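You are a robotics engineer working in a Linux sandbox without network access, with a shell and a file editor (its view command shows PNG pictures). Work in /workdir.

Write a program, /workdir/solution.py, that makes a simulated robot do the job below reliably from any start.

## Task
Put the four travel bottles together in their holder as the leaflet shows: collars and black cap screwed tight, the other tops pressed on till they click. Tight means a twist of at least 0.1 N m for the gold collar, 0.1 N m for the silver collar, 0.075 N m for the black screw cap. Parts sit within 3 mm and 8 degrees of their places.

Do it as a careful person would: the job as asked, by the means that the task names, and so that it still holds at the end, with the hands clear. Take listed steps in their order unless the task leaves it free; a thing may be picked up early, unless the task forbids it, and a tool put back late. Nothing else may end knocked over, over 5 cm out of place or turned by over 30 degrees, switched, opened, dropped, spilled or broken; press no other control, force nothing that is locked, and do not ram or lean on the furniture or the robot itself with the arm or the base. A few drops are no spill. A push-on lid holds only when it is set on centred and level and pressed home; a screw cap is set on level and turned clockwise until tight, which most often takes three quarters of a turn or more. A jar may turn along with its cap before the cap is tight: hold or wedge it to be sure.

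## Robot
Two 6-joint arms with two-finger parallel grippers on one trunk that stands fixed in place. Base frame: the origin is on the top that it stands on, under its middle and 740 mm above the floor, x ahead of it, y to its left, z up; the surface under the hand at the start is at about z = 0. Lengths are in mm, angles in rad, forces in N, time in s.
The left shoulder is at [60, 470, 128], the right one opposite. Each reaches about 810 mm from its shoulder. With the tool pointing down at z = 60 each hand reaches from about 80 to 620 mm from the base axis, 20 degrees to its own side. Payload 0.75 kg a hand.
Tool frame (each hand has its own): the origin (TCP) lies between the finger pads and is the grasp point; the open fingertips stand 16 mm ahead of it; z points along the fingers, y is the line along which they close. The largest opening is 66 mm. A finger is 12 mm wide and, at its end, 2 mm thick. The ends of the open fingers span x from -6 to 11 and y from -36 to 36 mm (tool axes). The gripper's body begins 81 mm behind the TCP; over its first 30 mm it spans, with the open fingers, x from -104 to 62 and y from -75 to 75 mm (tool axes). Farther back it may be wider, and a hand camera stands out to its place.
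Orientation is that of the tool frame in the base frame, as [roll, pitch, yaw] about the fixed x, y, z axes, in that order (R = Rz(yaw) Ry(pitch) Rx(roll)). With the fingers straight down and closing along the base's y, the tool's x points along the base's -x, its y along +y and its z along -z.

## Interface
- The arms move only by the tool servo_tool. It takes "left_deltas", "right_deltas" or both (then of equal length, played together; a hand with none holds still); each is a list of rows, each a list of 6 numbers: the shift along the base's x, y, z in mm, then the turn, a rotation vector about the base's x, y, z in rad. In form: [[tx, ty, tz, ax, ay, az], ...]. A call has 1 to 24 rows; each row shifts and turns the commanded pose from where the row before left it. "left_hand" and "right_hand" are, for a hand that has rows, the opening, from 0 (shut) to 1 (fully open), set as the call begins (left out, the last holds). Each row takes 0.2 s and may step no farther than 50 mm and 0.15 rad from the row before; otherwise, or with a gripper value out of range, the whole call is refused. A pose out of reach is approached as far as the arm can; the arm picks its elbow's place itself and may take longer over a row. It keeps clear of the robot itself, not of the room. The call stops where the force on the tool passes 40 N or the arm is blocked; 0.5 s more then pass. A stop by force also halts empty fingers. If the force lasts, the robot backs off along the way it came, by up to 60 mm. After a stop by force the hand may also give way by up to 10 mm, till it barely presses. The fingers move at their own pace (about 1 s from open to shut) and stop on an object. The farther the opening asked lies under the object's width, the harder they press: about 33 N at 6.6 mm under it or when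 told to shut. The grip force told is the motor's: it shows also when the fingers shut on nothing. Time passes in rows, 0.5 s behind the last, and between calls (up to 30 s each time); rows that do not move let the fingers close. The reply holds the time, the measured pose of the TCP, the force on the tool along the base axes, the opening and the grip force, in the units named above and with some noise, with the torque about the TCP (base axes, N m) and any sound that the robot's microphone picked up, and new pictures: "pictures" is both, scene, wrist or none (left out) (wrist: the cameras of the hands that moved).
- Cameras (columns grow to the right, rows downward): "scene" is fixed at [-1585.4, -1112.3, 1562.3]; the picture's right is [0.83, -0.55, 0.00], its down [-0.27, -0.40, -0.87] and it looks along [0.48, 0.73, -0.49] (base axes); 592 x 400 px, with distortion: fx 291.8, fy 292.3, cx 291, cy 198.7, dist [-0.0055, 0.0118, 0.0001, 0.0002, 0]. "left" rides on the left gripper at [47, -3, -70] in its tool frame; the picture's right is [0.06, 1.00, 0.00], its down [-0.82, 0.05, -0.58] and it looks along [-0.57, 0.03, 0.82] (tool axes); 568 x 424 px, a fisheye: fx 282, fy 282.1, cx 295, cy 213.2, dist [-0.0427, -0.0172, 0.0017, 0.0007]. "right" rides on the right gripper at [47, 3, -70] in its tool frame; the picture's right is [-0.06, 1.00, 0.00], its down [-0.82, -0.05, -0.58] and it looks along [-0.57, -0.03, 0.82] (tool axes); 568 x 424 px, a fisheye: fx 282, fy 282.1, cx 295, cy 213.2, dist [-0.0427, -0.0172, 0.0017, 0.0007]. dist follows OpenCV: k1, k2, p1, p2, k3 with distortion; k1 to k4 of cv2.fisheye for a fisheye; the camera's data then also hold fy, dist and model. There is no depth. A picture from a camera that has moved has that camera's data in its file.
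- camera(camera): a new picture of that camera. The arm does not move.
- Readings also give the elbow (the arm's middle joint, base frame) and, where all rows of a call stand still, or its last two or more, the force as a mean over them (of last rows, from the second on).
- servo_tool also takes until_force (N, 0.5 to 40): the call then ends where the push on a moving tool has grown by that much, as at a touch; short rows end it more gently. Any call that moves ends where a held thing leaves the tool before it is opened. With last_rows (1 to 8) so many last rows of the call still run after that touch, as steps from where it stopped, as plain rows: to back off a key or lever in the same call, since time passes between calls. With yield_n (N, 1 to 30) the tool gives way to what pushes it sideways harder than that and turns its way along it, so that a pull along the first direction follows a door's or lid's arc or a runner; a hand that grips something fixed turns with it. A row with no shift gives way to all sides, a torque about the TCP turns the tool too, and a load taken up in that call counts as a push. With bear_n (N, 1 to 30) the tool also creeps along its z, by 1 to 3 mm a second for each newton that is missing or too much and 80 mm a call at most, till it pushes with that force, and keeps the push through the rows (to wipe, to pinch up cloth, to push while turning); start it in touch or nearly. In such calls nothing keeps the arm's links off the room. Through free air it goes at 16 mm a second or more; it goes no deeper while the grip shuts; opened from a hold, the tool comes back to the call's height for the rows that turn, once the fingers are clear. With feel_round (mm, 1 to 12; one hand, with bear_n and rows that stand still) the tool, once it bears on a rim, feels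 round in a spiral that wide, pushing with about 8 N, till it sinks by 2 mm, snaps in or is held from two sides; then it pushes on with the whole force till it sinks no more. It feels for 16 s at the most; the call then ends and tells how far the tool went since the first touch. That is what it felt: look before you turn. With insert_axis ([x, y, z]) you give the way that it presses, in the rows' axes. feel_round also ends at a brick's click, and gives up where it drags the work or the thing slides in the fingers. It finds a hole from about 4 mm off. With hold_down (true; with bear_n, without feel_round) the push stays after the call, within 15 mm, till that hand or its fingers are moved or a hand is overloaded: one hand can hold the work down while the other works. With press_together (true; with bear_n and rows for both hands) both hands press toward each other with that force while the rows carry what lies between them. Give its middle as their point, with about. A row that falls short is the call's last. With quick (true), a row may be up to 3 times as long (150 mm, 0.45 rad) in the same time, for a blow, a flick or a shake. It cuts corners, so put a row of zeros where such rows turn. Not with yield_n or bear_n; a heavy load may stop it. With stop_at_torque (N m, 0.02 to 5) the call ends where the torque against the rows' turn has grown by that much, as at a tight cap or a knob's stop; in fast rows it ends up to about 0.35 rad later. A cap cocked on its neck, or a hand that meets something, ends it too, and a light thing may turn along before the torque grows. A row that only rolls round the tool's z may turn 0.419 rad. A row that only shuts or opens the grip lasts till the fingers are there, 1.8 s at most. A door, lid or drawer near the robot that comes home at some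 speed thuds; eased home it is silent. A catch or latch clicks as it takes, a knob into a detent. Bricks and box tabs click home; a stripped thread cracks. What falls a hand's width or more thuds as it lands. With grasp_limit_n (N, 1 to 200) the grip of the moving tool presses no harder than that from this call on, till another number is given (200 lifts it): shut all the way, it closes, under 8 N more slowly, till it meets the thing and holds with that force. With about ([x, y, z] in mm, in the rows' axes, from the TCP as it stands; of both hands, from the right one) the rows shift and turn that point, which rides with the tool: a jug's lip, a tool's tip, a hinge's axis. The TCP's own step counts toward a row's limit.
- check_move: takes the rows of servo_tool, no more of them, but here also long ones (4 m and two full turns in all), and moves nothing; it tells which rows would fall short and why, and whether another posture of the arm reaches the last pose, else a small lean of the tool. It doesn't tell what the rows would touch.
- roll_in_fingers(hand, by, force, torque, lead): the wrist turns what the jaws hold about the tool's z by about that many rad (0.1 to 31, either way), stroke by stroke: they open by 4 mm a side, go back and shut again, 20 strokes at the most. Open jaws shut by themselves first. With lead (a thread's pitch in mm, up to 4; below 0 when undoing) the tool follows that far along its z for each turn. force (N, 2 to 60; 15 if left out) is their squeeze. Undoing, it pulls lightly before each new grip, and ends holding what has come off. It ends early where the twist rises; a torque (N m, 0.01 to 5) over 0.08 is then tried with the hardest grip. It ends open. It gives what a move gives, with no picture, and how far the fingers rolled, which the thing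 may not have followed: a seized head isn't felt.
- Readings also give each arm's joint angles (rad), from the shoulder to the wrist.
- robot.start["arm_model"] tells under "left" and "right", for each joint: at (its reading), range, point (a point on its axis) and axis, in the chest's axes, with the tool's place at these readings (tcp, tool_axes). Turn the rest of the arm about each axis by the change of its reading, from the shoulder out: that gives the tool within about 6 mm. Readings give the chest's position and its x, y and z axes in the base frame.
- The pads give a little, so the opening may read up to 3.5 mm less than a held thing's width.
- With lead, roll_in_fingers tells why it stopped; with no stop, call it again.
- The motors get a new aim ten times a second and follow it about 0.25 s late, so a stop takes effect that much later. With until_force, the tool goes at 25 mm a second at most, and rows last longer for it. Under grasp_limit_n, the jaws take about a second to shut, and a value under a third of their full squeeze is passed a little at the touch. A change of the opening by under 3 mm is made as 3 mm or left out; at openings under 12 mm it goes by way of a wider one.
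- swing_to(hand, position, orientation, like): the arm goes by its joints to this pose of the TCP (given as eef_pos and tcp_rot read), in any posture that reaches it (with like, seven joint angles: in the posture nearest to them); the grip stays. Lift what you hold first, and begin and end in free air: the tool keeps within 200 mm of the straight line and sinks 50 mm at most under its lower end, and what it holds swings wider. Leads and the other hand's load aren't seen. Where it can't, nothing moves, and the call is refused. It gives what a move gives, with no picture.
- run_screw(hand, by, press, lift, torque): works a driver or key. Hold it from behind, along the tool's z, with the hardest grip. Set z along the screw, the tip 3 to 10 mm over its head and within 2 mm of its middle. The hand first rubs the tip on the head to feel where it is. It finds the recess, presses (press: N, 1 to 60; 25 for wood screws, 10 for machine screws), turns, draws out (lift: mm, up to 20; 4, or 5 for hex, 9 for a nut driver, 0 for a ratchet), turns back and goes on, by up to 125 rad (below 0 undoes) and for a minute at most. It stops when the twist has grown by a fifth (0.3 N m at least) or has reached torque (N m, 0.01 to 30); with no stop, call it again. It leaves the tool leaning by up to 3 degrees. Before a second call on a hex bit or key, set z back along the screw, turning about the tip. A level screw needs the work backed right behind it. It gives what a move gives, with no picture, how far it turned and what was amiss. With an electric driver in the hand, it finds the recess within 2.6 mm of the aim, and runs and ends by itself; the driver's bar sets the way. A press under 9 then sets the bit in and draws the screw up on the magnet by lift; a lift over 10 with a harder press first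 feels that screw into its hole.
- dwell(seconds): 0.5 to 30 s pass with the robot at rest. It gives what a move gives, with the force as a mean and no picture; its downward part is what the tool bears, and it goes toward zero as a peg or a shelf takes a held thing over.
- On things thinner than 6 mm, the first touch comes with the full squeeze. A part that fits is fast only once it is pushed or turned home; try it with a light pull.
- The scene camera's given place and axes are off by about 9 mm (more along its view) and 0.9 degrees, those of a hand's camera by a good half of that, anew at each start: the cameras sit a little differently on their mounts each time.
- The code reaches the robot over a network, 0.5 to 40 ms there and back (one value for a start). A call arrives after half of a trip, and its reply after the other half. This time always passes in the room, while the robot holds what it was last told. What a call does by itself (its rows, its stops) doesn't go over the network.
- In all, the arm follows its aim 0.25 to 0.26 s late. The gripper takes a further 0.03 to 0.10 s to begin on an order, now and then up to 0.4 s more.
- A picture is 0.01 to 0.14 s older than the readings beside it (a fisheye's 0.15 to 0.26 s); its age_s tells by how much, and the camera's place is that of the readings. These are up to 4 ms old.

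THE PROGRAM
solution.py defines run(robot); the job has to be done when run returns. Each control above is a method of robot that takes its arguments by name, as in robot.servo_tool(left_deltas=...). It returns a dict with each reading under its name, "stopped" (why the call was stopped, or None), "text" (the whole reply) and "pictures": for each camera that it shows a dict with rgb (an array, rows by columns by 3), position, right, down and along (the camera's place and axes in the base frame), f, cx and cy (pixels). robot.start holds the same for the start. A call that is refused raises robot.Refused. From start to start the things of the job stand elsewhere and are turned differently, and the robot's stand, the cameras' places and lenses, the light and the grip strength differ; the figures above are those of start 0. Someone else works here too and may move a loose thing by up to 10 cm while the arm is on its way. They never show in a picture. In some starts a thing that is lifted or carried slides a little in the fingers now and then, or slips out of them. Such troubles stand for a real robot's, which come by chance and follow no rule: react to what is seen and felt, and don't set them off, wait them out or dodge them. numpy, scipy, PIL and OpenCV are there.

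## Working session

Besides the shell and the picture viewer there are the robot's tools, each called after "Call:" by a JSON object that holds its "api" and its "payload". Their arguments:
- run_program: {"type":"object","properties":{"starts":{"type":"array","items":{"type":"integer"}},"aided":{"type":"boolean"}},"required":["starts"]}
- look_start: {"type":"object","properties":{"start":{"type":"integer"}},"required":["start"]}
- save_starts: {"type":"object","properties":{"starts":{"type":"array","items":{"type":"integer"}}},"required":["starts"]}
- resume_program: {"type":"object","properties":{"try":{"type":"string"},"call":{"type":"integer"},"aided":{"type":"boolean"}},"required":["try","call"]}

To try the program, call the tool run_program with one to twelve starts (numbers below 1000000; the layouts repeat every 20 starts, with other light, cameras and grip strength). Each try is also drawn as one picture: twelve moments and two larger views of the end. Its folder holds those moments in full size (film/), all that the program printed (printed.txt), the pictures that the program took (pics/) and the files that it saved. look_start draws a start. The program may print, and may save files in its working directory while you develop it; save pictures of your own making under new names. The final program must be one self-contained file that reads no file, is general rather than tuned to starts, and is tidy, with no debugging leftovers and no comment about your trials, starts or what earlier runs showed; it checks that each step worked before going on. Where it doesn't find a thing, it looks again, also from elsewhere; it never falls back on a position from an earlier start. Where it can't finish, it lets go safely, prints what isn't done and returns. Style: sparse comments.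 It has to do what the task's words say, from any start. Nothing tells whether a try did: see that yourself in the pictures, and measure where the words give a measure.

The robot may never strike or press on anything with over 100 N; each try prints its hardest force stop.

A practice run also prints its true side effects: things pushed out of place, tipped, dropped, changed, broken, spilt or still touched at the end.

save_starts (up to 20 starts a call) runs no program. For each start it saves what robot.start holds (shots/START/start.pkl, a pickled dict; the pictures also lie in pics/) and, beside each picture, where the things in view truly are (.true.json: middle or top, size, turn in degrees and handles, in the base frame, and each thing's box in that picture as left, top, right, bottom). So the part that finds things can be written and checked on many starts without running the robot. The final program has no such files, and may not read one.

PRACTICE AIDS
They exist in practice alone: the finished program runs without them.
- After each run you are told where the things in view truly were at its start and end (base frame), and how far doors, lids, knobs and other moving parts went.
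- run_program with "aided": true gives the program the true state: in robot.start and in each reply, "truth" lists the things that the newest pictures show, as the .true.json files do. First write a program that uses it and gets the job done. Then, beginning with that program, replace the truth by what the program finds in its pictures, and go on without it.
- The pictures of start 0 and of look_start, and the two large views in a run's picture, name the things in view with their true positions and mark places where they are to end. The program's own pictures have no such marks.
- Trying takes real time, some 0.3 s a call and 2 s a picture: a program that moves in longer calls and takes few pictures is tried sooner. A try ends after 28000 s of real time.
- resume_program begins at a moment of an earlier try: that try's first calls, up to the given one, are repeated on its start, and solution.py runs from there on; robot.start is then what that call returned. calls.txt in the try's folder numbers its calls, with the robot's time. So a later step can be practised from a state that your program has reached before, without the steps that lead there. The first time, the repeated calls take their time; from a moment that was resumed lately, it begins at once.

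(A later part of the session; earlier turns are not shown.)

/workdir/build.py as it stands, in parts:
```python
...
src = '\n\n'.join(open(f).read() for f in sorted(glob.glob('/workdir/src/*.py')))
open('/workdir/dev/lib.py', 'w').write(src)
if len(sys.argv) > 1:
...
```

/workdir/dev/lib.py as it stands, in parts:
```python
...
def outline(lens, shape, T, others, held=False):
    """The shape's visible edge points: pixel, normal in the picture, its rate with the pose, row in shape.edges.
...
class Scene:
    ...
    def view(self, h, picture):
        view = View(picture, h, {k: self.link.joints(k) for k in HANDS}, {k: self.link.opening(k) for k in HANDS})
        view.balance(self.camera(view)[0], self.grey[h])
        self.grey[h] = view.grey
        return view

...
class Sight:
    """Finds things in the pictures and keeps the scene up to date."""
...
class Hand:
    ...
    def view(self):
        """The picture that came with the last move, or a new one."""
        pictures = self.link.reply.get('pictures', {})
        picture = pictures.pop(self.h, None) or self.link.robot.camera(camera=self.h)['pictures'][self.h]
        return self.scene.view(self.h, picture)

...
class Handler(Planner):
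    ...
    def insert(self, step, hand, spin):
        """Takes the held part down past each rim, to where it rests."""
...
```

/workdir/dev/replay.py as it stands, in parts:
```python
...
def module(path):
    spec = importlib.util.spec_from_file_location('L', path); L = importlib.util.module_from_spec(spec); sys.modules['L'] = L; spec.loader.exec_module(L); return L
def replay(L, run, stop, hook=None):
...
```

```bash
cd /workdir && head -22 runs/040_start285/out.txt | sed -E 's/ M\[[^]]*\]//; s/ [0-9]+s\]/]/' | cut -c1-140; awk '{n=$1; gsub(/[^0-9]/,"",n); if (n+0>=78 && n+0<=94) print}' runs/040_start285/ctl.txt | cut -c1-200; sed -n 81,142p src/g_hand.py; sed -n 1,164p src/e_arm.py
```

```text
[26] stock [295. -27.] True 94 93 93 94 88 94 94 95 94 73 85 88 87 89
[26] spray bottle take left 0 [399 64 z0 tilt0] (395 60 z0 yaw-126 tilt0)
[42]   left  [ 0.4 -0.6 -0. ] (291 59 z8 yaw180 tilt0) None
[42] dropper bottle take left 0 [191 204 z-0 tilt0] (187 201 z0 yaw22 tilt0)
[54]   left  [-0.5  0.5 -0. ] (289 -5 z8 yaw0 tilt0) None
[54] roller bottle take left -15 [152 333 z0 tilt0] (149 330 z0 yaw144 tilt0)
[74]   left  [ 0.6 -0.3 -0. ] (291 -64 z8 yaw0 tilt0) None
[74] dabber bottle take right 0 [199 28 z0 tilt0] (193 26 z0 yaw-110 tilt0)
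[87] TROUBLE Trouble('missed') F[ 0  0 -5] op 34.0 0N
[88] dabber bottle take right 0 [198 29 z-0 tilt0] (193 26 z0 yaw-110 tilt0)
[94] TROUBLE Trouble('missed') F[-1  0 -5] op 34.0 0N
[95] dabber bottle take right 0 [198 28 z-0 tilt0] (193 26 z0 yaw-110 tilt0)
[106] TROUBLE Trouble('missed') F[ 0  0 -6] op 34.0 0N
[107] dabber bottle take right 0 [198 28 z-0 tilt0] (193 26 z0 yaw-110 tilt0)
[121]     in hand off [1.3 3.3 5. ] 1deg [290 -119 z37 tilt2] (284 -123 z37 yaw114 tilt1)
[122]     in hand off [1.3 3.4 4.9] 1deg [294 -119 z30 tilt1] (287 -122 z30 yaw90 tilt1)
[130]   left  [-0.2 -0.1 -0. ] (290 -121 z8 yaw90 tilt0) None
[130] spray pump take right 15 [357 -249 z9 tilt1] (350 -253 z8 yaw-90 tilt0)
[136] TROUBLE Trouble('missed') F[-1  0 -5] op 30.0 0N
[137] spray pump take right 15 [357 -248 z8 tilt1] (350 -253 z8 yaw-90 tilt0)
[144] TROUBLE Trouble('missed') F[ 1  1 -4] op 30.2 0N
[145] spray pump take right 15 [357 -249 z9 tilt1] (350 -252 z8 yaw-90 tilt0)
78 r 3 1 mv [  8  15  37  -4 -51   0] err [-2 -3  3  4 -3  0] mm [-0.  -0.1  0.3] lead [ 7 10  5 -5  0  0] play [6.3 8.4 7.  1.8 2.1 5.5]
79 r 3 1 mv [  0  16  22   2 -34  -2] err [  0 -11   3  -4   1   0] mm [ 0.7 -0.3  4.8] lead [ 0 16  5  4 -3 -5] play [6.3 8.8 6.9 2.2 2.1 5.5]
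80 r 2 1 mv [ 0 11 -3  4 -1  0] err [ 0 -9  1 -2  3  0] mm [ 0.3 -0.2  4.4] lead [ 0 16 -7  4 -3  0] play [6.3 9.  7.  2.2 2.1 5.5]
81 r 2 1 mv [ 0  9 -1  2 -3  0] err [ 0 -9 -1 -2  3  0] mm [0.5 0.4 5. ] lead [ 0 16  2  4 -5  0] play [6.3 9.2 7.  2.2 2.1 5.5]
82 r 2 1 mv [ 0  9  1  2 -3  0] err [ 0 -9 -1 -2  3  0] mm [0.5 0.4 5. ] lead [ 0 16  9  4 -5  0] play [6.3 9.4 7.  2.2 2.1 5.5]
83 r 2 1 mv [ 0  9  1  2 -3  0] err [ 0 -9 -1 -2  3  0] mm [0.5 0.4 5. ] lead [ 0 17  9  4 -5  0] play [6.3 9.5 7.  2.2 2.1 5.5]
84 r 2 1 mv [ 0  9  1  2 -3  0] err [ 0 -9 -1 -2  3  0] mm [0.5 0.4 5. ] lead [ 0 17  9  4 -5  0] play [6.2 9.6 7.  2.2 2.1 5.5]
85 r 2 1 mv [ 0  9  1  2 -3  0] err [ 0 -9 -1 -2  3  0] mm [0.5 0.4 5. ] lead [ 0 18  8  4 -5  0] play [6.2 9.6 7.  2.2 2.1 5.5]
87 r 5 1 mv [ -1 -31 -82   0 113   0] err [ 1 20 -5 -2  4  0] mm [ 0.  -0.5 -8.7] lead [  0 -22  -4   3  -1  -1] play [ 6.3 12.   6.7  2.2  1.9  5.5]
89 r 14 1 mv [   -1    -7    36    -3   -34 -1308] err [ 1  4  1 -1 -3  1] mm [-0.2  0.1 -2.6] lead [  0 -14   7  -2  -1  -6] play [ 6.3 12.1  6.7  2.2  1.8  5.6]
90 r 3 1 mv [  4  -6  57   0 -58   4] err [ 1  6 -5 -2  1  3] mm [-0.2  0.7 -1.8] lead [  6 -16  10   2  -2   4] play [ 6.3 12.5  6.8  2.1  1.9  5.5]
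91 r 3 1 mv [  0   4  34  -1 -44   0] err [  0  -2 -11   0  12   0] mm [0.3 0.8 4. ] lead [  0  14  18   0 -14   0] play [ 6.3 12.5  6.8  2.1  1.9  5.5]
92 r 1 1 mv [ 0 -4  2  1  2  0] err [ 0  2 -2 -1  4  0] mm [ 0.1 -0.3 -0.4] lead [  0 -15   9   1  -1   0] play [ 6.3 12.5  6.8  2.1  1.7  5.5]
94 r 5 1 mv [ -1 -30 -85   0 115  -2] err [ 1  9 -8 -2  5  2] mm [ 0.3  0.6 -1.9] lead [ -1 -18  -2   3  -2  -7] play [ 6.3 12.7  6.3  2.   1.5  5.5]
    def line_to(self, goal):
        start = self.tool
        twist = twist_to(start, goal)
        n = int(max(norm(twist[:3]) / 8, norm(twist[3:]) / .05)) + 1
        path = [self.scene.joints_for(self.h, nudged(start, twist * k / n)) for k in range(1, n + 1)]
        if any(q is None for q in path):
            raise Trouble('out of reach')
        return path

    def move(self, goal, speed=.35, look=False, **options):
        return self.arm.run(self.line_to(goal), speed, pictures='wrist' if look else 'none', **options)

    def rise(self, by, **options):
        while by > 10 and self.scene.joints_for(self.h, shifted(self.tool, by * UP)) is None:
            by -= 5
        return self.move(shifted(self.tool, by * UP), **options)

    def miss(self, goal, point):
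        """The twist from the tool's pose to `goal`, about a point that rides with the tool."""
        return twist_to(self.tool @ pose(p=point), goal @ pose(p=point))

    def ease(self, goal, point=PAD, speed=.15, look=False, **options):
        """A short move. The waist follows small steps poorly, so it keeps still where the wrist can stand in."""
        path = self.line_to(goal)
        J = carry_over(goal[:3, :3] @ point) @ jacobian(self.h, path[-1])
        weights = np.array([1, 1, 1, 20, 20, 20])
        step = np.r_[1, np.linalg.lstsq(J[:, 1:] * weights[:, None], -J[:, 0] * weights, rcond=None)[0]]
        if norm((J @ step)[3:]) * abs(path[-1][0] - self.arm.q[0]) < DEG:
            path = [q + step * (self.arm.q[0] - q[0]) for q in path]
        return self.arm.run(path, speed, pictures='wrist' if look else 'none', **options)

    def settle(self, goal, point=PAD, within=1., height=1.2, tries=6):
        for _ in range(tries):
            if self.arm.bearing:
                goal = shifted(goal, max(0, 1.5 - self.miss(goal, point)[2]) * UP)
            miss = self.miss(goal, point)
            there = norm(miss[:2]) < within and abs(miss[2]) < height and norm(miss[3:]) < 1.6 * DEG
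            if there or self.link.reply['stopped'] or not self.ease(goal, point):
                break

    def push(self, force, rows=4, roll=0., line=None, **options):
        """Leads the joints by as much as it takes to bear down with that force, rolling the tool meanwhile.

        With `line`, a posture, the tool keeps to the upright line and the lean that it has there.
        """
        arm = self.arm
        q = arm.q + [0, 0, 0, 0, 0, SIDE[self.h] * roll]
        if line is not None:
            T, kept = fk(self.h, q), fk(self.h, line)
            q = ik(self.h, pose(turn_onto(T[:3, 2], kept[:3, 2]) @ T[:3, :3], [*kept[:2, 3], T[2, 3]]))
        lead = jacobian(self.h, q)[2] * -force / 1000 / STIFFNESS
        aim = q - arm.sag(q) + lead + np.clip(2 * lead, -arm.play, arm.play)
        return arm.send([arm.aim + (aim - arm.aim) * k / rows for k in range(1, rows + 1)], **options)

    def view(self):
        """The picture that came with the last move, or a new one."""
        pictures = self.link.reply.get('pictures', {})
        picture = pictures.pop(self.h, None) or self.link.robot.camera(camera=self.h)['pictures'][self.h]
        return self.scene.view(self.h, picture)

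    def grip(self, opening, rows=3):
        self.arm.send([], rows, opening)
# ---------------------------------------------------------------- driving soft joints with friction

STIFFNESS = np.array([43., 265., 227., 10.4, 37., 10.4])
JITTER = np.array([2, 3, 4, 2.5, 3.5, 3.5]) / 1000
TICK = .00153


class Trouble(Exception):
    pass


class Blocked(Trouble):
    pass


class Lost(Trouble):
    def __init__(self, part, why='not where it was'):
        super().__init__(why)
        self.part = part


class Link:
    """The robot and its latest readings."""

    def __init__(self, robot):
        self.robot, self.reply, self.heard = robot, robot.start, ''

    def call(self, control, **arguments):
        try:
            self.reply = getattr(self.robot, control)(**arguments)
        except self.robot.Refused as refusal:
            raise Blocked(str(refusal))
        self.heard += ' '.join(line for line in self.reply['text'].splitlines() if line.startswith('heard'))
        return self.reply

    def joints(self, h):
        return np.delete(np.array(self.reply[h + '_joint angles'], float), 2)

    def opening(self, h):
        return self.reply[h + '_opening']


def paced(length, top):
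    """Shares of the way after each row: a brisk start and a gentle arrival, so that no joint overshoots."""
    start, end = (.3, .6), (.04, .12, .25, .45, .7)
    for n in range(1, 999):
        steps = np.full(n, top)
        steps[:2] = np.minimum(steps[:2], start[:n])
        steps[::-1][:5] = np.minimum(steps[::-1][:5], end[:n])
        if steps.sum() >= length:
            break
    return np.cumsum(steps) / steps.sum()


def in_rows(twist):
    return np.maximum(norm(twist[..., :3]) / 48, norm(twist[..., 3:]) / .145)


class Arm:
    """Joint-space control. The aim leads each joint by its sag and by its frictional play, both learnt on the way."""
    COMMAND, PLAY, SAG, REST = slice(0, 6), slice(6, 12), slice(12, 18), slice(18, 24)

    def __init__(self, link, h):
        self.link, self.h, self.unsent = link, h, np.zeros(3)
        self.x = np.r_[np.zeros(6), 4.5, 11, 8.5, 2.5, 2.5, 4.5, 0, 3, 2.2, 20, 15, 0, np.zeros(6)] / 1000
        self.P = np.diag(np.r_[np.zeros(6), 1.5, 3, 3, 1.5, 1.5, 1.5, 0, .7, 1, 10, 12, 0, np.full(6, 2)] ** 2) / 1e6
        self.forget_aim()

    @property
    def q(self):
        return self.link.joints(self.h)

    @property
    def play(self):
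        return np.maximum(self.x[self.PLAY], .001)

    @property
    def bearing(self):
        return self.link.reply[self.h + '_ft_force'][2] > 11.5

    def sag(self, q):
        return self.x[self.SAG] * gravity_load(self.h, q) + self.x[self.REST]

    @property
    def lead(self):
        return self.aim - self.q + self.sag(self.q)

    def forget_aim(self):
        self.aim = self.q - self.sag(self.q)
        self.P[self.COMMAND], self.P[:, self.COMMAND] = 0, 0
        self.P[self.COMMAND, self.COMMAND] = spread(5, 1)

    def row(self, step):
        """The robot takes shifts in tenths of a millimetre, so what is left over goes into the next row."""
        shift = self.unsent + step[:3]
        self.unsent = shift - shift.round(1)
        return np.r_[shift.round(1), step[3:]].tolist()

    def send(self, aims, still=1, opening=None, pictures='none', **options):
        """Plays the aims as rows; false if the robot broke off."""
        rows, last = [], fk(self.h, self.aim)
        for aim in aims:
            T = fk(self.h, aim)
            step = twist_to(last, T)
            n = int(in_rows(step) / 1.02) + 1
            rows += [self.row(step / n) for _ in range(n)]
            last, self.aim = T, aim
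        rows += [[0.] * 6] * still
        if opening is not None:
            options[self.h + '_hand'] = min(1., opening / STROKE)
        for k in range(0, len(rows), 24):
            reply = self.link.call('servo_tool', **{self.h + '_deltas': rows[k:k + 24]}, **options,
                                   pictures=pictures if k + 24 >= len(rows) else 'none')
            if reply['stopped'] or 'as far as the arm can' in reply['text']:
                self.forget_aim()
                return False
        return True

    def follow(self, path, free=True, **options):
        """Takes the joints through `path`; `free` tells that nothing is touched on the way."""
        start, play = self.q, self.play
        lead, turned, aims = np.zeros(6), start, []
        for q in path:
            going = abs(q - turned) > .6 * TICK
            lead = np.where(going, np.sign(q - turned) * play, lead)
            turned = np.where(going, q, turned)
            aims.append(q - self.sag(q) + lead)
        if not self.send(aims, **options):
            return False
        if free and not self.bearing:
            self.learn(self.q - start, lead)
        return True

    def learn(self, moved, lead):
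        kept = math.exp(-norm(moved) / .5 - .03)
        self.x[self.REST] *= kept
        self.P[self.REST] *= kept
        self.P[:, self.REST] *= kept
        self.P[self.REST, self.REST] += np.eye(6) * (1 - kept ** 2) * .002 ** 2
        self.P[self.COMMAND, self.COMMAND] += spread(.06, .01)
        slid = (abs(moved) > 1.5 * TICK) & (moved * lead > 0)
        side = np.sign(np.where(slid, lead, self.lead))
        mixed = np.eye(6)
        mixed[3:, 3:] = fk(self.h, self.aim)[:3, :3]
        rates = np.linalg.solve(jacobian(self.h, self.aim), mixed)
        H = np.c_[rates, -np.diag(side), np.diag(gravity_load(self.h, self.q)), np.eye(6)]
        sigma = np.hypot(JITTER, .3 * self.play * ramp(norm(moved), .03, .3))
        sigma[~slid & (abs(self.lead) < self.play + JITTER)] = 1
        gain = self.P @ H.T @ np.linalg.inv(H @ self.P @ H.T + np.diag(sigma ** 2))
        step = gain @ (side * self.play - self.lead)
        self.P -= gain @ H @ self.P
        self.x[6:] += step[6:]
        self.aim = self.aim + rates @ step[:6]

    def paced_along(self, postures, speed):
        """The posture after each row on the line through the postures, at `speed` times the longest row."""
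        postures = np.array([self.q, *postures])
        poses = [fk(self.h, q) for q in postures]
        way = np.cumsum([0] + [in_rows(twist_to(a, b)) + 1e-6 for a, b in zip(poses, poses[1:])])
        at = paced(way[-1], speed) * way[-1]
        return np.array([np.interp(at, way, column) for column in postures.T]).T

    def run(self, postures, speed, **options):
        return self.follow(self.paced_along(postures, speed), **options)
```

```bash
cd /workdir && cat dev/tt.py | head -20; python dev/tt.py 040_start285 75 94 'dabber bottle' all | cut -c1-210; python dev/tt.py 040_start285 221 228 'roller ball' all | cut -c1-210
```

```text
"""tt.py run from to name,name: truth trace"""
import sys; sys.path.insert(0,'/workdir/dev')
from sheet import calls
import numpy as np
run,a,b=sys.argv[1],int(sys.argv[2]),int(sys.argv[3]); names=sys.argv[4].split(',')
last=None
for i,(n,k,r) in enumerate(calls(run)):
    if not a<=i<=b: continue
    T={t['name']:t for t in r.get('truth') or []}
    s=' '.join('(%g %g z%g y%g t%g)'%(*T[n]['centre'][:2],T[n]['foot_top_z'][0],T[n]['yaw'],T[n]['tilt']) if n in T else '-' for n in names)
    h='left' if 'left_deltas' in k else 'right'
    hd=[l for l in r.get('text','').splitlines() if l.startswith('heard')]
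    if (T and s!=last) or hd or len(sys.argv)>5: print(i,h[0],np.array(r.get(h+'_eef_pos',[])),np.round(r.get(h+'_ft_force',[])).astype(int),r.get(h+'_opening'),s if T else '',*hd)
    if T: last=s
75 l [259.  475.7 264.3] [ 5 -1  4] 65.9 (193 26 z0 y-110 t0)
76 l [249.  479.4 260.3] [ 4 -2  5] 65.9 (193 26 z0 y-110 t0)
77 r [203.1  20.1  81.6] [ -3 -15  -1] 34.0 (193 26 z0 y-110 t0)
78 r [200.2  20.7  64.4] [ 0 -2  3] 34.0 (193 26 z0 y-110 t0)
79 r [200.4  20.6  54.2] [ 1  8 11] 34.2 (193 26 z0 y-110 t0)
80 r [200.3  20.9  54.3] [ -5 -14   5] 34.3 (193 26 z0 y-110 t0)
81 r [200.4  20.9  54.3] [ -3 -13   7] 34.2 (193 26 z0 y-110 t0)
82 r [200.4  20.9  54.3] [-2 -9  8] 34.0 (193 26 z0 y-110 t0)
83 r [200.4  20.9  54.3] [-1 -8  9] 34.0 (193 26 z0 y-110 t0)
84 r [200.4  20.9  54.3] [-2 -7 10] 34.0 (193 26 z0 y-110 t0)
85 r [200.5  20.9  54.3] [-2 -6 13] 34.0 (193 26 z0 y-110 t0)
86 r [200.5  20.9  54.3] [-2 -7 11] 34.0 (193 26 z0 y-110 t0)
87 r [200.9  21.6  85.1] [ 0  0 -5] 34.0 (193 26 z0 y-110 t0)
88 r [200.4  21.8  85.4] [-1  0 -5] 42.0 (193 26 z0 y-110 t0)
89 r [200.3  20.3  76.6] [ 3 12 -1] 34.0 (193 26 z0 y-110 t0)
90 r [197.4  18.1  61.6] [ 6 16 -1] 34.0 (193 26 z0 y-110 t0)
91 r [197.3  18.4  54.5] [ 1  8 12] 34.3 (193 26 z0 y-110 t0)
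92 r [197.8  16.9  54.3] [ 4 15 -1] 34.0 (193 26 z0 y-110 t0)
93 r [197.7  16.8  54.2] [ 4 16 -1] 34.0 (193 26 z0 y-110 t0)
94 r [198.2  18.3  92.7] [-1  0 -5] 34.0 (193 26 z0 y-110 t0)
221 r [ 251.6 -357.9   42. ] [ 3  0 -1] 32.1 (247 -352 z0 y-45 t90)
222 r [ 253.7 -359.4   25.6] [0 2 4] 32.1 (247 -352 z0 y-45 t90)
223 r [ 253.5 -359.1   16. ] [-7 -4 37] 30.0 (247 -352 z0 y-45 t90)
224 r [ 254.3 -358.9   19.1] [ 0 -1 -5] 32.1 (247 -352 z0 y-45 t90)
225 r [ 253.  -359.8   15.8] [-7 -3  6] 31.6 (247 -352 z0 y-45 t90)
226 r [ 254.4 -359.1   17.9] [-1 -1 -6] 32.1 (247 -352 z0 y-45 t90)
227 r [ 254.4 -359.1   17.9] [ 0 -2 -6] 32.1 (247 -352 z0 y-45 t90)
228 r [ 254.9 -359.7   59.6] [ 1 -1 -6] 32.1 (247 -352 z0 y-45 t90)
```

```bash
cd /workdir && python dev/show.py 040_start285 76,77,121,131,182,222 300 3 "" 60; sed -n 1,148p src/d_scene.py
```

```text
# ---------------------------------------------------------------- where things and hands truly are

# For each arm: joint zeros, joint flex under load, base pose, camera mount, and what the model leaves out.
ZERO, FLEX, BASE, MOUNT, REST = slice(0, 6), slice(6, 10), slice(10, 16), slice(16, 22), slice(22, 28)
ARM_SIGMA = np.r_[np.array([1.5, 1.2, 1.2, 4, 1.5, 2.5, .4, .8, 1, 1]) * DEG, 3, 3, 2, [.4 * DEG] * 3,
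                  5, 5, 5, [.9 * DEG] * 3, .7, .7, .7, [.2 * DEG] * 3]


def spread(shift, turn):
    """Covariance of a pose from its deviations in mm and degrees."""
    return np.diag(np.r_[np.broadcast_to(shift, 3), np.broadcast_to(turn, 3) * DEG] ** 2)


def both(R):
    return np.kron(np.eye(2), R)


class Body:
    """T is the pose on the table, or in the tool's frame while a hand holds it; None while it is lost."""

    def __init__(self, name, shape):
        self.name, self.shape, self.T, self.hand, self.at = name, shape, None, None, None


class Scene:
    """One Kalman filter over both arms' errors and all bodies' poses."""

    def __init__(self, link, bodies):
        self.link, self.bodies = link, bodies
        self.at = {h: slice(28 * i, 28 * i + 28) for i, h in enumerate(HANDS)}
        for i, body in enumerate(bodies):
            body.at = slice(56 + 6 * i, 62 + 6 * i)
        self.x = np.zeros(56)
        self.P = np.diag(np.r_[ARM_SIGMA, ARM_SIGMA, np.zeros(6 * len(bodies))] ** 2)
        self.seen_from = {h: link.joints(h) for h in HANDS}
        self.mounts, self.grey = {}, {h: np.full(3, 160, np.float32) for h in HANDS}
        self.jaws = {h: Body('jaws', JAWS) for h in HANDS}
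        for h in HANDS:
            picture, reply = link.reply['pictures'][h], link.reply
            u, _, vt = np.linalg.svd(np.array([picture['right'], picture['down'], picture['along']]).T)
            tool = pose(Rotation.from_euler('xyz', reply[h + '_tcp_rot']).as_matrix(), reply[h + '_eef_pos'])
            self.mounts[h] = inv(tool) @ pose(u @ vt, picture['position'])
            self.jaws[h].T, self.jaws[h].hand = np.eye(4), h

    def kept(self, h, q):
        moved = norm(q - self.seen_from[h])
        return math.exp(-(moved + .03 * (moved > 0)) / .4)

    def tool(self, h, q=None):
        """The true tool pose at these joint readings, and its rate with the state."""
        q = self.link.joints(h) if q is None else q
        x, load, kept = self.x[self.at[h]], gravity_load(h, q)[1:5], self.kept(h, q)
        true = q + x[ZERO] + np.r_[0, x[FLEX] * load, 0]
        T, rates = shifted(fk(h, true), -shoulder(h)), jacobian(h, true)
        J = np.zeros((6, len(self.P)))
        J[:, self.at[h]] = np.c_[rates, rates[:, 1:5] * load, carry_over(T[:3, 3]), np.zeros((6, 6)), kept * np.eye(6)]
        return nudged(pose(rot(x[BASE][3:]), shoulder(h) + x[BASE][:3]) @ T, kept * x[REST]), J

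    def joints_for(self, h, goal):
        """The readings at which the true tool stands at `goal`; None if out of reach."""
        x = self.x[self.at[h]]
        goal = shifted(inv(pose(rot(x[BASE][3:]), shoulder(h) + x[BASE][:3])) @ goal, shoulder(h))
        q = ik(h, goal)
        for _ in range(2):
            if q is None:
                return None
            true = ik(h, nudged(goal, -self.kept(h, q) * x[REST]))
            q = None if true is None else true - x[ZERO] - np.r_[0, x[FLEX] * gravity_load(h, q)[1:5], 0]
        return q if slack(q) > 0 else None

    def riding(self, h, q, T, at):
        tool, J = self.tool(h, q)
        J = carry_over(tool[:3, :3] @ T[:3, 3]) @ J
        if at:
            J[:, at] += both(tool[:3, :3])
        return tool @ T, J

    def mount(self, h):
        return nudged(self.mounts[h], self.x[self.at[h]][MOUNT])

    def camera(self, view):
        first = self.at[view.h].start + MOUNT.start
        return self.riding(view.h, view.joints[view.h], self.mount(view.h), slice(first, first + 6))

    def placed(self, body, view=None):
        if body.hand:
            return self.riding(body.hand, view and view.joints[body.hand], body.T, body.at)
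        J = np.zeros((6, len(self.P)))
        J[:, body.at] = np.eye(6)
        return body.T, J

    def relative(self, view, body):
        (C, JC), (T, JT) = self.camera(view), self.placed(body, view)
        return inv(C) @ T, both(C[:3, :3].T) @ (JT - carry_over(T[:3, 3] - C[:3, 3]) @ JC)

    def put(self, body, T, noise, J=None, hand=None):
        """Gives the body a new pose whose error is J times the state's error, plus noise."""
        J = np.zeros((6, len(self.P))) if J is None else J
        rows = J @ self.P
        own = rows @ J.T + noise
        self.P[body.at], self.P[:, body.at] = rows, rows.T
        self.P[body.at, body.at] = own
        body.T, body.hand = T, hand

    def put_on(self, body, parent, T, noise):
        J = carry_over(parent.T[:3, :3] @ T[:3, 3]) @ self.placed(parent)[1]
        self.put(body, parent.T @ T, noise, J)

    def put_in_hand(self, body, h, noise):
        self.arrive(h, self.link.joints(h))
        (tool, JH), (T, JT) = self.tool(h), self.placed(body)
        J = both(tool[:3, :3].T) @ (JT - carry_over(T[:3, 3] - tool[:3, 3]) @ JH)
        self.put(body, inv(tool) @ T, noise, J, h)

    def let_go(self, body, noise):
        self.arrive(body.hand, self.link.joints(body.hand))
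        T, J = self.placed(body)
        self.put(body, T, noise, J)

    def know(self, body, H, miss, sigma):
        """Takes in that H times a twist of the body's pose should be `miss`."""
        PH = self.P[:, body.at] @ H.T
        gain = PH @ np.linalg.inv(H @ PH[body.at] + np.diag(np.square(sigma)))
        self.move_by(gain @ miss)
        self.P = self.P - gain @ PH.T

    def arrive(self, h, q):
        kept, first = self.kept(h, q), self.at[h].start + REST.start
        rest = slice(first, first + 6)
        self.x[rest] *= kept
        self.P[rest] *= kept
        self.P[:, rest] *= kept
        self.P[rest, rest] += np.diag((1 - kept ** 2) * ARM_SIGMA[REST] ** 2)
        self.seen_from[h] = q

    def view(self, h, picture):
        view = View(picture, h, {k: self.link.joints(k) for k in HANDS}, {k: self.link.opening(k) for k in HANDS})
        view.balance(self.camera(view)[0], self.grey[h])
        self.grey[h] = view.grey
        return view

    def hands_in(self, view):
        for h in HANDS:
            tool = self.tool(h, view.joints[h])[0]
            for side, shape in FINGERS.items():
                yield shape, tool @ pose(p=(0, side * view.openings[h] / 2, 0))
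            if h != view.h:
                yield WRIST_PARTS, tool
```

View /tmp/o.png

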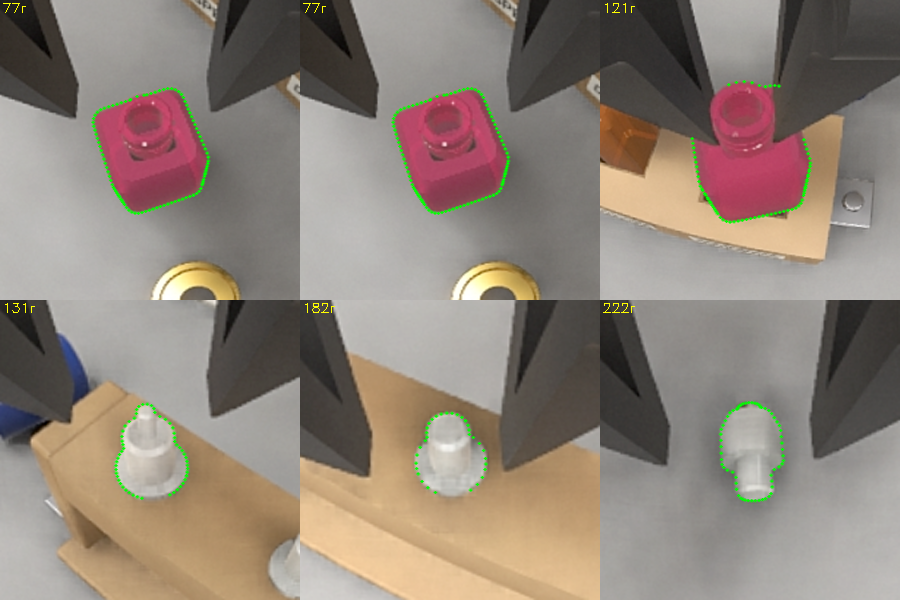

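```bash
cd /workdir && sed -n 164,197p src/d_scene.py; cat > /tmp/j1.py <<'E'
import sys; sys.path.insert(0,'/workdir/dev')
from at import *
import numpy as np, cv2, os
L=module('/workdir/dev/lib.py')
run=sys.argv[1]; tiles=[]
f0=L.Sight.track
def track(s,view,body,*a,**k):
    r=f0(s,view,body,*a,**k)
    if body.name=='jaws':
        x=s.scene.x[s.scene.at[view.h]][L.MOUNT]
        print(view.h,r.taken,'%.2f'%r.quality,r.count,'%.0f'%r.surprise,x[:3].round(1),np.degrees(x[3:]).round(1))
        if view.h=='right' and len(tiles)<4:
            im=cv2.resize((255*(view.rgb/255)**.6).astype(np.uint8),None,fx=1.2,fy=1.2); uv=L.outline(view.lens,body.shape,r.T,[])[0]
            for u in uv[::2]: cv2.circle(im,tuple(((u+.5)*1.2-.5).round().astype(int)),0,(0,255,0),-1)
            tiles.append(im[:300])
    return r
L.Sight.track=track
replay(L,run,27)
cv2.imwrite('/tmp/t.png',np.vstack([np.hstack(tiles[:2]),np.hstack(tiles[2:4])])[...,::-1])
E
python /tmp/j1.py 040_start285
```

```text
    def move_by(self, step):
        self.x = self.x + step[:56]
        for body in self.bodies:
            if body.T is not None and step[body.at].any():
                body.T = nudged(body.T, step[body.at])

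    def mismatch(self, view, body, fit):
        """Chi-square of a fit against the scene as it stands."""
        T, H = self.relative(view, body)
        A, pull = fit.information, fit.pull - fit.information @ twist_to(fit.T, T)
        return pull @ np.linalg.solve(A + A @ H @ self.P @ H.T @ A + np.linalg.inv(spread(3, 10)), pull)

    def absorb(self, view, body, fit):
        self.arrive(view.h, view.joints[view.h])
        total = np.zeros(len(self.P))
        for _ in range(4):
            T, H = self.relative(view, body)
            PH = self.P @ H.T
            gain = PH @ np.linalg.inv(np.eye(6) + fit.information @ H @ PH)
            step = gain @ (fit.pull - fit.information @ (twist_to(fit.T, T) - H @ total)) - total
            total += step
            self.move_by(step)
            if norm((H @ step)[3:]) < .01:
                break
        self.P = self.P - gain @ fit.information @ PH.T
        self.P = (self.P + self.P.T) / 2

    def memo(self):
        return self.x.copy(), self.P.copy(), dict(self.seen_from), [(b.T, b.hand) for b in self.bodies]

    def restore(self, memo):
        self.x, self.P, self.seen_from = memo[0].copy(), memo[1].copy(), dict(memo[2])
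        for body, (T, hand) in zip(self.bodies, memo[3]):
            body.T, body.hand = T, hand
left True 0.94 187 1 [-3.   2.1 -2.2] [ 0.1 -0.5 -0.4]
left True 0.94 187 0 [-3.   2.1 -2.2] [ 0.1 -0.5 -0.4]
left True 0.95 187 0 [-3.   2.1 -2.2] [ 0.1 -0.5 -0.4]
right True 0.78 184 5 [-0.1 -4.4  0.5] [ 0.7 -0.3  1.7]
right True 0.77 184 0 [-0.2 -4.3  0.5] [ 0.7 -0.3  1.7]
right True 0.79 184 0 [-0.1 -4.2  0.5] [ 0.7 -0.3  1.7]
right True 0.72 184 0 [-0.1 -4.3  0.5] [ 0.7 -0.3  1.7]
right True 0.79 184 0 [-0.1 -4.3  0.5] [ 0.7 -0.3  1.7]
right True 0.79 184 0 [-0.1 -4.3  0.5] [ 0.7 -0.3  1.7]
right True 0.78 184 0 [-0.1 -4.3  0.5] [ 0.7 -0.3  1.7]
right False 0.55 184 0 [-0.1 -4.3  0.5] [ 0.7 -0.3  1.7]
right True 0.61 184 0 [-0.1 -4.3  0.5] [ 0.7 -0.3  1.7]
left True 0.89 187 0 [-3.   2.1 -2.2] [ 0.1 -0.5 -0.4]
left True 0.94 187 0 [-3.   2.1 -2.2] [ 0.1 -0.5 -0.4]
left True 0.97 187 0 [-3.   2.1 -2.2] [ 0.1 -0.5 -0.4]
left True 0.94 187 0 [-3.   2.1 -2.2] [ 0.1 -0.5 -0.4]
left True 0.81 187 0 [-3.   2.1 -2.2] [ 0.1 -0.5 -0.4]
left True 0.79 187 0 [-3.   2.1 -2.2] [ 0.1 -0.5 -0.4]
```

View /tmp/t.png

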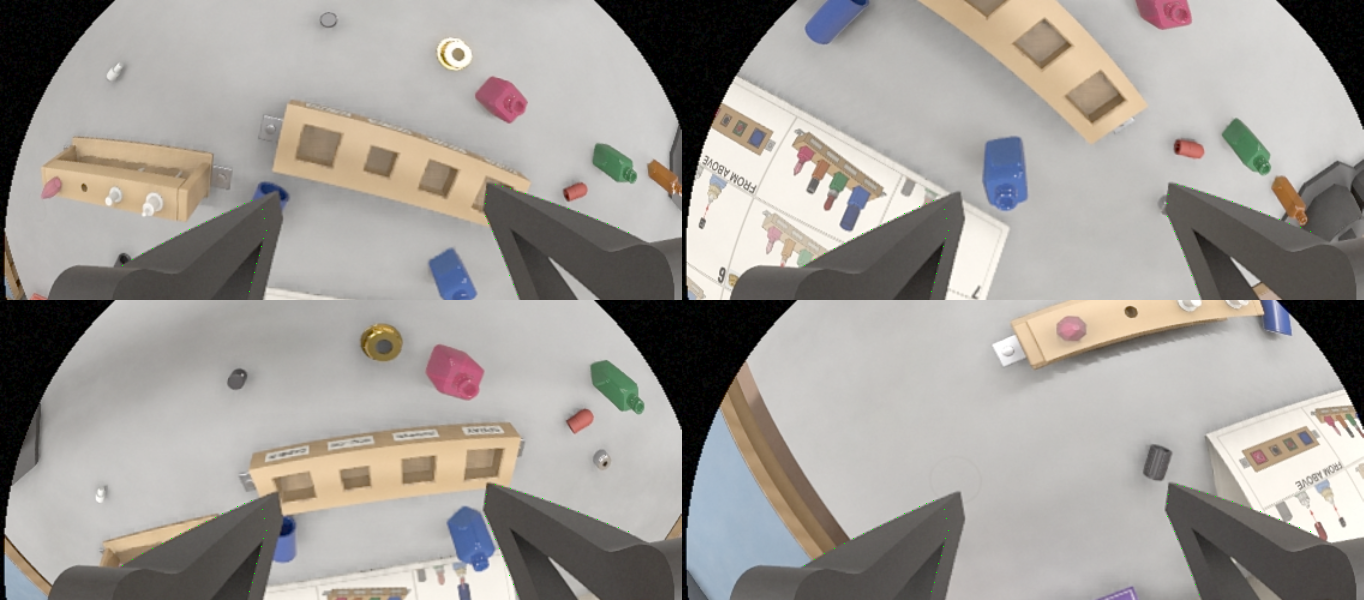

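```bash
cd /workdir; wc -l src/*.py; cat src/d_sight.py
```

```text
   156 src/a_geo.py
   107 src/b_shapes.py
    70 src/b_things.py
   202 src/c_view.py
   197 src/d_scene.py
    87 src/d_search.py
   253 src/d_sight.py
   164 src/e_arm.py
    69 src/f_room.py
   142 src/g_hand.py
    68 src/h_desk.py
   201 src/i_plan.py
   228 src/j_handle.py
   285 src/k_job.py
  2229 total
# A stance is the angle of a part's axis from the upright.
UPRIGHT, LYING, INVERTED, LEANING = 0, 90, 180, (20, 45, 70, 110)
ROLLING = 'blue cap', 'black screw cap', 'red bulb', 'roller ball'
ENDS_ALIKE = *ROLLING, 'spray head', 'silver collar'


class Part(Body):
    """Its origin is the middle of its lower end, and its z points to its upper end."""

    def __init__(self, name, shape, stance):
        super().__init__(name, shape)
        self.usual, self.square = stance, name in POCKETS
        self.height, self.width = shape.high[2], 2 * shape.high[0]
        self.foot = 2 * shape.corners[shape.corners[:, 2] < .5, 0].max()
        self.home = None
        self.lose(None)

    def lose(self, T):
        self.hint = None if T is None else apply(T, self.shape.centre)
        self.sure = T is None and self.usual == UPRIGHT
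        self.T, self.hand, self.on, self.fast, self.tries = None, None, None, False, 0
        self.twists, self.turned, self.stalls, self.pressed = [], 0., 0, False

    @property
    def stance(self):
        return UPRIGHT if self.T[2, 2] > .75 else INVERTED if self.T[2, 2] < -.75 else LYING

    @property
    def middle(self):
        return apply(self.T, self.shape.centre)

    @property
    def ends_in_doubt(self):
        return self.name in ENDS_ALIKE and not self.sure

    @property
    def stances(self):
        """Those to look for, once it may have fallen."""
        return sorted((UPRIGHT, LYING, INVERTED), key=lambda s: s != self.usual) + list(LEANING if self.home else ())

    def grounded(self, R, spot):
        return pose(R, np.r_[spot - (R @ self.shape.centre)[:2], -(self.shape.corners @ R[2]).min()])

    def resting(self, stance, spot, yaw, roll=0.):
        slope = stance - PROPPED.get(self.name, 0) * (stance == LYING)
        return self.grounded(rz(yaw) @ ry(slope * DEG) @ rz(roll), spot)

    def doubt(self, T, shift, turn, about=None):
        """Covariance of the pose, from deviations about the part's middle or another point."""
        A = carry_over(T[:3, 3] - (apply(T, self.shape.centre) if about is None else about))
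        return A @ spread(shift, turn) @ A.T

    def guesses(self, stance, spot):
        tipped = stance not in (UPRIGHT, INVERTED)
        yaws = range(0, 360, 30) if tipped else range(0, 90, 18) if self.square else [0]
        rise, tilt = (4, 9) if stance in LEANING else (.2, .2)
        for yaw, roll in itertools.product(yaws, (0, 45) if tipped and self.square else [0]):
            T = self.resting(stance, spot, yaw * DEG, roll * DEG)
            T = shifted(T, T[:3, :3] @ (self.shape.centre - self.shape.bulk) * [1, 1, 0])
            yield T, self.doubt(T, (4, 4, rise), (tilt, tilt, 12 * (len(yaws) > 1)))


class Sight:
    """Finds things in the pictures and keeps the scene up to date."""

    def __init__(self, link):
        self.holder, self.rack, self.leaflet = Body('holder', HOLDER), Body('rack', RACK), Body('leaflet', LEAFLET)
        self.parts = {name: Part(name, shape, LYING if name in (*ROLLING, *HANGS) else UPRIGHT)
                      for name, shape in SHAPES.items()}
        self.scene = Scene(link, [self.holder, self.rack, self.leaflet, *self.parts.values()])

    def track(self, view, body, image=None, leeway=None, least=.55):
        """Takes the body's place in this picture into the scene. It may have moved by `leeway` since last seen."""
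        scene, image = self.scene, view.image() if image is None else image
        fit, moved = scene.fit(view, image, body), False
        if leeway is not None and fit.count and (fit.quality < .85 or fit.surprise > 40):
            loose = scene.fit(view, image, body, leeway)
            gain = loose.count * loose.quality / (fit.count * fit.quality + 1)
            if fit.surprise < 40:
                moved = loose.quality > fit.quality + .15 and gain > 1.15
            else:
                moved = loose.quality > fit.quality - .05 and loose.count > .7 * fit.count
            fit = loose if moved else fit
        fit.taken = fit.count >= 12 and fit.quality > least and fit.surprise < 40
        if fit.taken:
            if leeway is not None and (moved or scene.mismatch(view, body, fit) > 22):
                self.loosen(body, leeway)
            scene.absorb(view, body, fit)
        return fit

    def borne_by(self, body):
        return [part for part in self.parts.values() if part.on is body]

    def loosen(self, body, noise):
        """The body may have moved, with all that is on it."""
        rows = np.zeros((len(self.scene.P), 6))
        for part in [body] + self.borne_by(body):
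            rows[part.at] = carry_over(part.T[:3, 3] - body.T[:3, 3])
        self.scene.P += rows @ noise @ rows.T

    def tell_ends(self, view, part):
        """Turns the part end for end if its outline, or the rim of its mouth, fits better so."""
        scene, image, scores = self.scene, view.image(), []
        poses = part.T, part.T @ pose(ry(math.pi), part.height * UP)
        if part.stance == LYING:
            poses = part.T, pose(p=part.middle) @ pose(rz(math.pi)) @ pose(p=-part.middle) @ part.T
        doubts = [part.doubt(T, (2, 2, .2), (0, 0, 3)) for T in poses]
        for part.T, doubt in zip(poses, doubts):
            fit = scene.fit(view, image, part, doubt)
            rim = part.shape.edges[fit.rows, 13] == RIM if fit.count else np.zeros(0, bool)
            scores.append(fit.quality + (fit.found[rim].mean() if rim.sum() > 12 else .42))
        part.T = poses[0]
        if scores[1] > scores[0]:
            scene.put(part, poses[1], doubts[1])
            self.track(view, part, image)

    def calibrate(self, views):
        """Finds the holder, and from it each arm's errors. False unless both cameras have seen it well."""
        scene, holder, found = self.scene, self.holder, []
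        for view in views:
            search = Search(scene, [view])
            score, T, scale = search.fixture(holder, (.92, 1, 1.08))
            if score > .2:
                camera = search.cameras[0]
                T = shifted(T, (camera[:3, 3] - T[:3, 3] - 26 * UP) * (1 - 1 / scale))
                fit = Fit(view.lens, view.image(), HOLDER, inv(camera) @ T, spread(5, 3), scene.others(view))
                if fit.quality > .65 and fit.count > 120:
                    found.append((view, fit, (camera @ fit.T)[:2, 3]))
        spot = np.median([f[2] for f in found] or [(0, 0)], 0)
        found = [f for f in found if norm(f[2] - spot) < 90]
        if any(sum(f[0].h == h for f in found) < 2 for h in HANDS):
            return False
        scene.put(holder, pose(p=[*spot, 0]), spread((50, 50, 0), (0, 0, 5)))
        for h in HANDS:
            for view in [v for v in views if v.h == h][:3]:
                self.track(view, scene.jaws[h])
        prior = scene.P.copy()
        for view, fit, _ in found:
            soft = np.linalg.inv(np.eye(6) + fit.information @ spread(1, 1.5))
            fit.information, fit.pull = soft @ fit.information, soft @ fit.pull
            scene.absorb(view, holder, fit)
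        for _ in range(2):
            fits = [(view, scene.fit(view, view.image(), holder, spread(1, .3))) for view in views]
            scene.P = prior.copy()
            for view, fit in fits:
                if fit.quality > .6 and fit.count > 60:
                    scene.absorb(view, holder, fit)
        return True

    def find_rack(self, views):
        score, T, _ = Search(self.scene, views).fixture(self.rack)
        if score > .3:
            self.scene.put(self.rack, T, spread((4, 4, 0), (0, 0, 2)))
            if sum(self.track(view, self.rack).taken for view in self.nearest(views, T[:3, 3], 8)) < 2:
                self.rack.T = None
        return self.rack.T is not None

    def find_leaflet(self, views):
        score, T, _ = Search(self.scene, views).fixture(self.leaflet)
        if score > .3:
            self.scene.put(self.leaflet, T, spread(0, 0))
        return self.leaflet.T is not None

    def nearest(self, views, point, n):
        ranked = []
        for view in views:
            P = apply(inv(self.scene.camera(view)[0]), point)
            hidden = any(crossings(shape, T, P[None], 2.)[0] < .6 for shape, T in self.scene.others(view))
            if view.lens.shows(view.lens.project(P), 15) and not hidden:
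                ranked.append((norm(P) / unit(P)[2] ** .5, view))
        return [view for _, view in sorted(ranked, key=lambda r: r[0])[:n]]

    def try_poses(self, part, views, guesses):
        """How well the part fits in the best of these poses at one spot, and the scene as it would then be."""
        scene, memo, ranked = self.scene, self.scene.memo(), []
        views, best = self.nearest(views, apply(guesses[0][0], part.shape.centre), 4), (0., None)
        images = [view.image() for view in views]
        for T, noise in guesses if views else ():
            scene.put(part, T, noise)
            fit = scene.fit(views[0], images[0], part)
            ranked.append((fit.count and fit.quality + .3 * fit.filled - .002 * fit.surprise, T, noise))
        for _, T, noise in sorted(ranked, key=lambda r: -r[0])[:3]:
            scene.restore(memo)
            scene.put(part, T, noise)
            fits = [self.track(view, part, image, least=.4) for view, image in zip(views, images)]
            score = sum(f.count ** .5 * f.quality * ramp(f.filled, .2, .6) * math.exp(-f.surprise / 100)
                        for f in fits if f.count) / (1 + sum(f.count ** .5 for f in fits))
            if score > best[0]:
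                best = score, scene.memo()
        scene.restore(memo)
        return best

    def is_there(self, part, views):
        """Whether a loose part still shows where it was."""
        return self.try_poses(part, views, [(part.T, part.doubt(part.T, (2, 2, .2), (.2, .2, 4)))])[0] > .6

    def hung(self, part, hole):
        T = pose(self.rack.T[:3, :3], hole - HANGS[part.name] * UP)
        return [(T, part.doubt(T, (2, 2, .5), (1, 1, 0)))]

    def hole_for(self, part, views):
        """The hanging parts look much alike, so all that are sought share out the rack's free holes together."""
        sought = [self.parts[name] for name in HANGS if self.parts[name].T is None]
        free = [hole for hole in apply(self.rack.T, [(0, y, RACK.high[2]) for y in HOLES])
                if all(norm((other.middle - hole)[:2]) > 15 for other in self.borne_by(self.rack))]
        scores = [[self.try_poses(other, views, self.hung(other, hole))[0] for hole in free] for other in sought]
        return free[linear_sum_assignment(scores, maximize=True)[1][sought.index(part)]]

    def may_lie_at(self, spots, level):
        """Which of the spots are on the open table or, for a raised level, on the holder."""
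        points = np.c_[spots, np.full(len(spots), 15)]
        if level:
            return HOLDER.distance(apply(inv(self.holder.T), points)) < 2
        clear = (spots[:, 0] > TABLE_EDGE) & (spots[:, 0] < self.holder.T[0, 3] + BACKGROUND.low[0])
        for h in HANDS:
            clear &= norm(spots - shoulder(h)[:2]) > 135
        return clear & (self.leaflet.T is None or LEAFLET.distance(apply(inv(self.leaflet.T), points)) > 15)

    def candidates(self, part, search, stances):
        """Groups of poses to try, each with what the part would stand on, and how unlikely that is."""
        levels = [(0, search)]
        if part.name in HANGS:
            yield self.hung(part, self.hole_for(part, search.views)), self.rack, 0
        if part.home:
            T, base = part.home
            yield [(T, part.doubt(T, (1, 1, 2), (1, 1, 0)))], base, 0
            tipped = [T @ pose(rz(yaw * DEG) @ ry(50 * DEG), -2 * UP) for yaw in range(0, 360, 30)]
            yield [(T, part.doubt(T, 2, 10)) for T in tipped], None, .04
            levels.append((HOLDER.high[2], Search(self.scene, search.views, self.holder)))
        for stance, (level, search) in itertools.product(stances, levels):
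            z = level + apply(part.resting(stance, (0, 0), 0), part.shape.centre)[2]
            spots, strengths = search.spots(part, z)
            possible = np.nonzero(self.may_lie_at(spots, level))[0]
            for k in possible[:2 if level or stance in LEANING else 12 if stance == part.usual else 6]:
                if strengths[k] > .35 * strengths[possible[0]]:
                    guesses = [(shifted(T, level * UP), doubt) for T, doubt in part.guesses(stance, spots[k])]
                    yield guesses, None, .12 * (stance == INVERTED) + .08 * (stance in LEANING)

    def find(self, part, search, stances, least):
        """Puts the part where it fits best, if that is good enough; else notes that spot as worth a closer look."""
        best = .4, 0., None, None
        for guesses, on, penalty in self.candidates(part, search, stances):
            score, memo = self.try_poses(part, search.views, guesses)
            if score - penalty > best[0]:
                best, part.hint = (score - penalty, score, memo, on), apply(guesses[0][0], part.shape.centre)
            if best[0] > .85:
                break
        _, score, memo, on = best
        if score > least - .08 * part.square:
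            self.scene.restore(memo)
            part.on = on
            search.exclude(part)
        return part.T is not None
```

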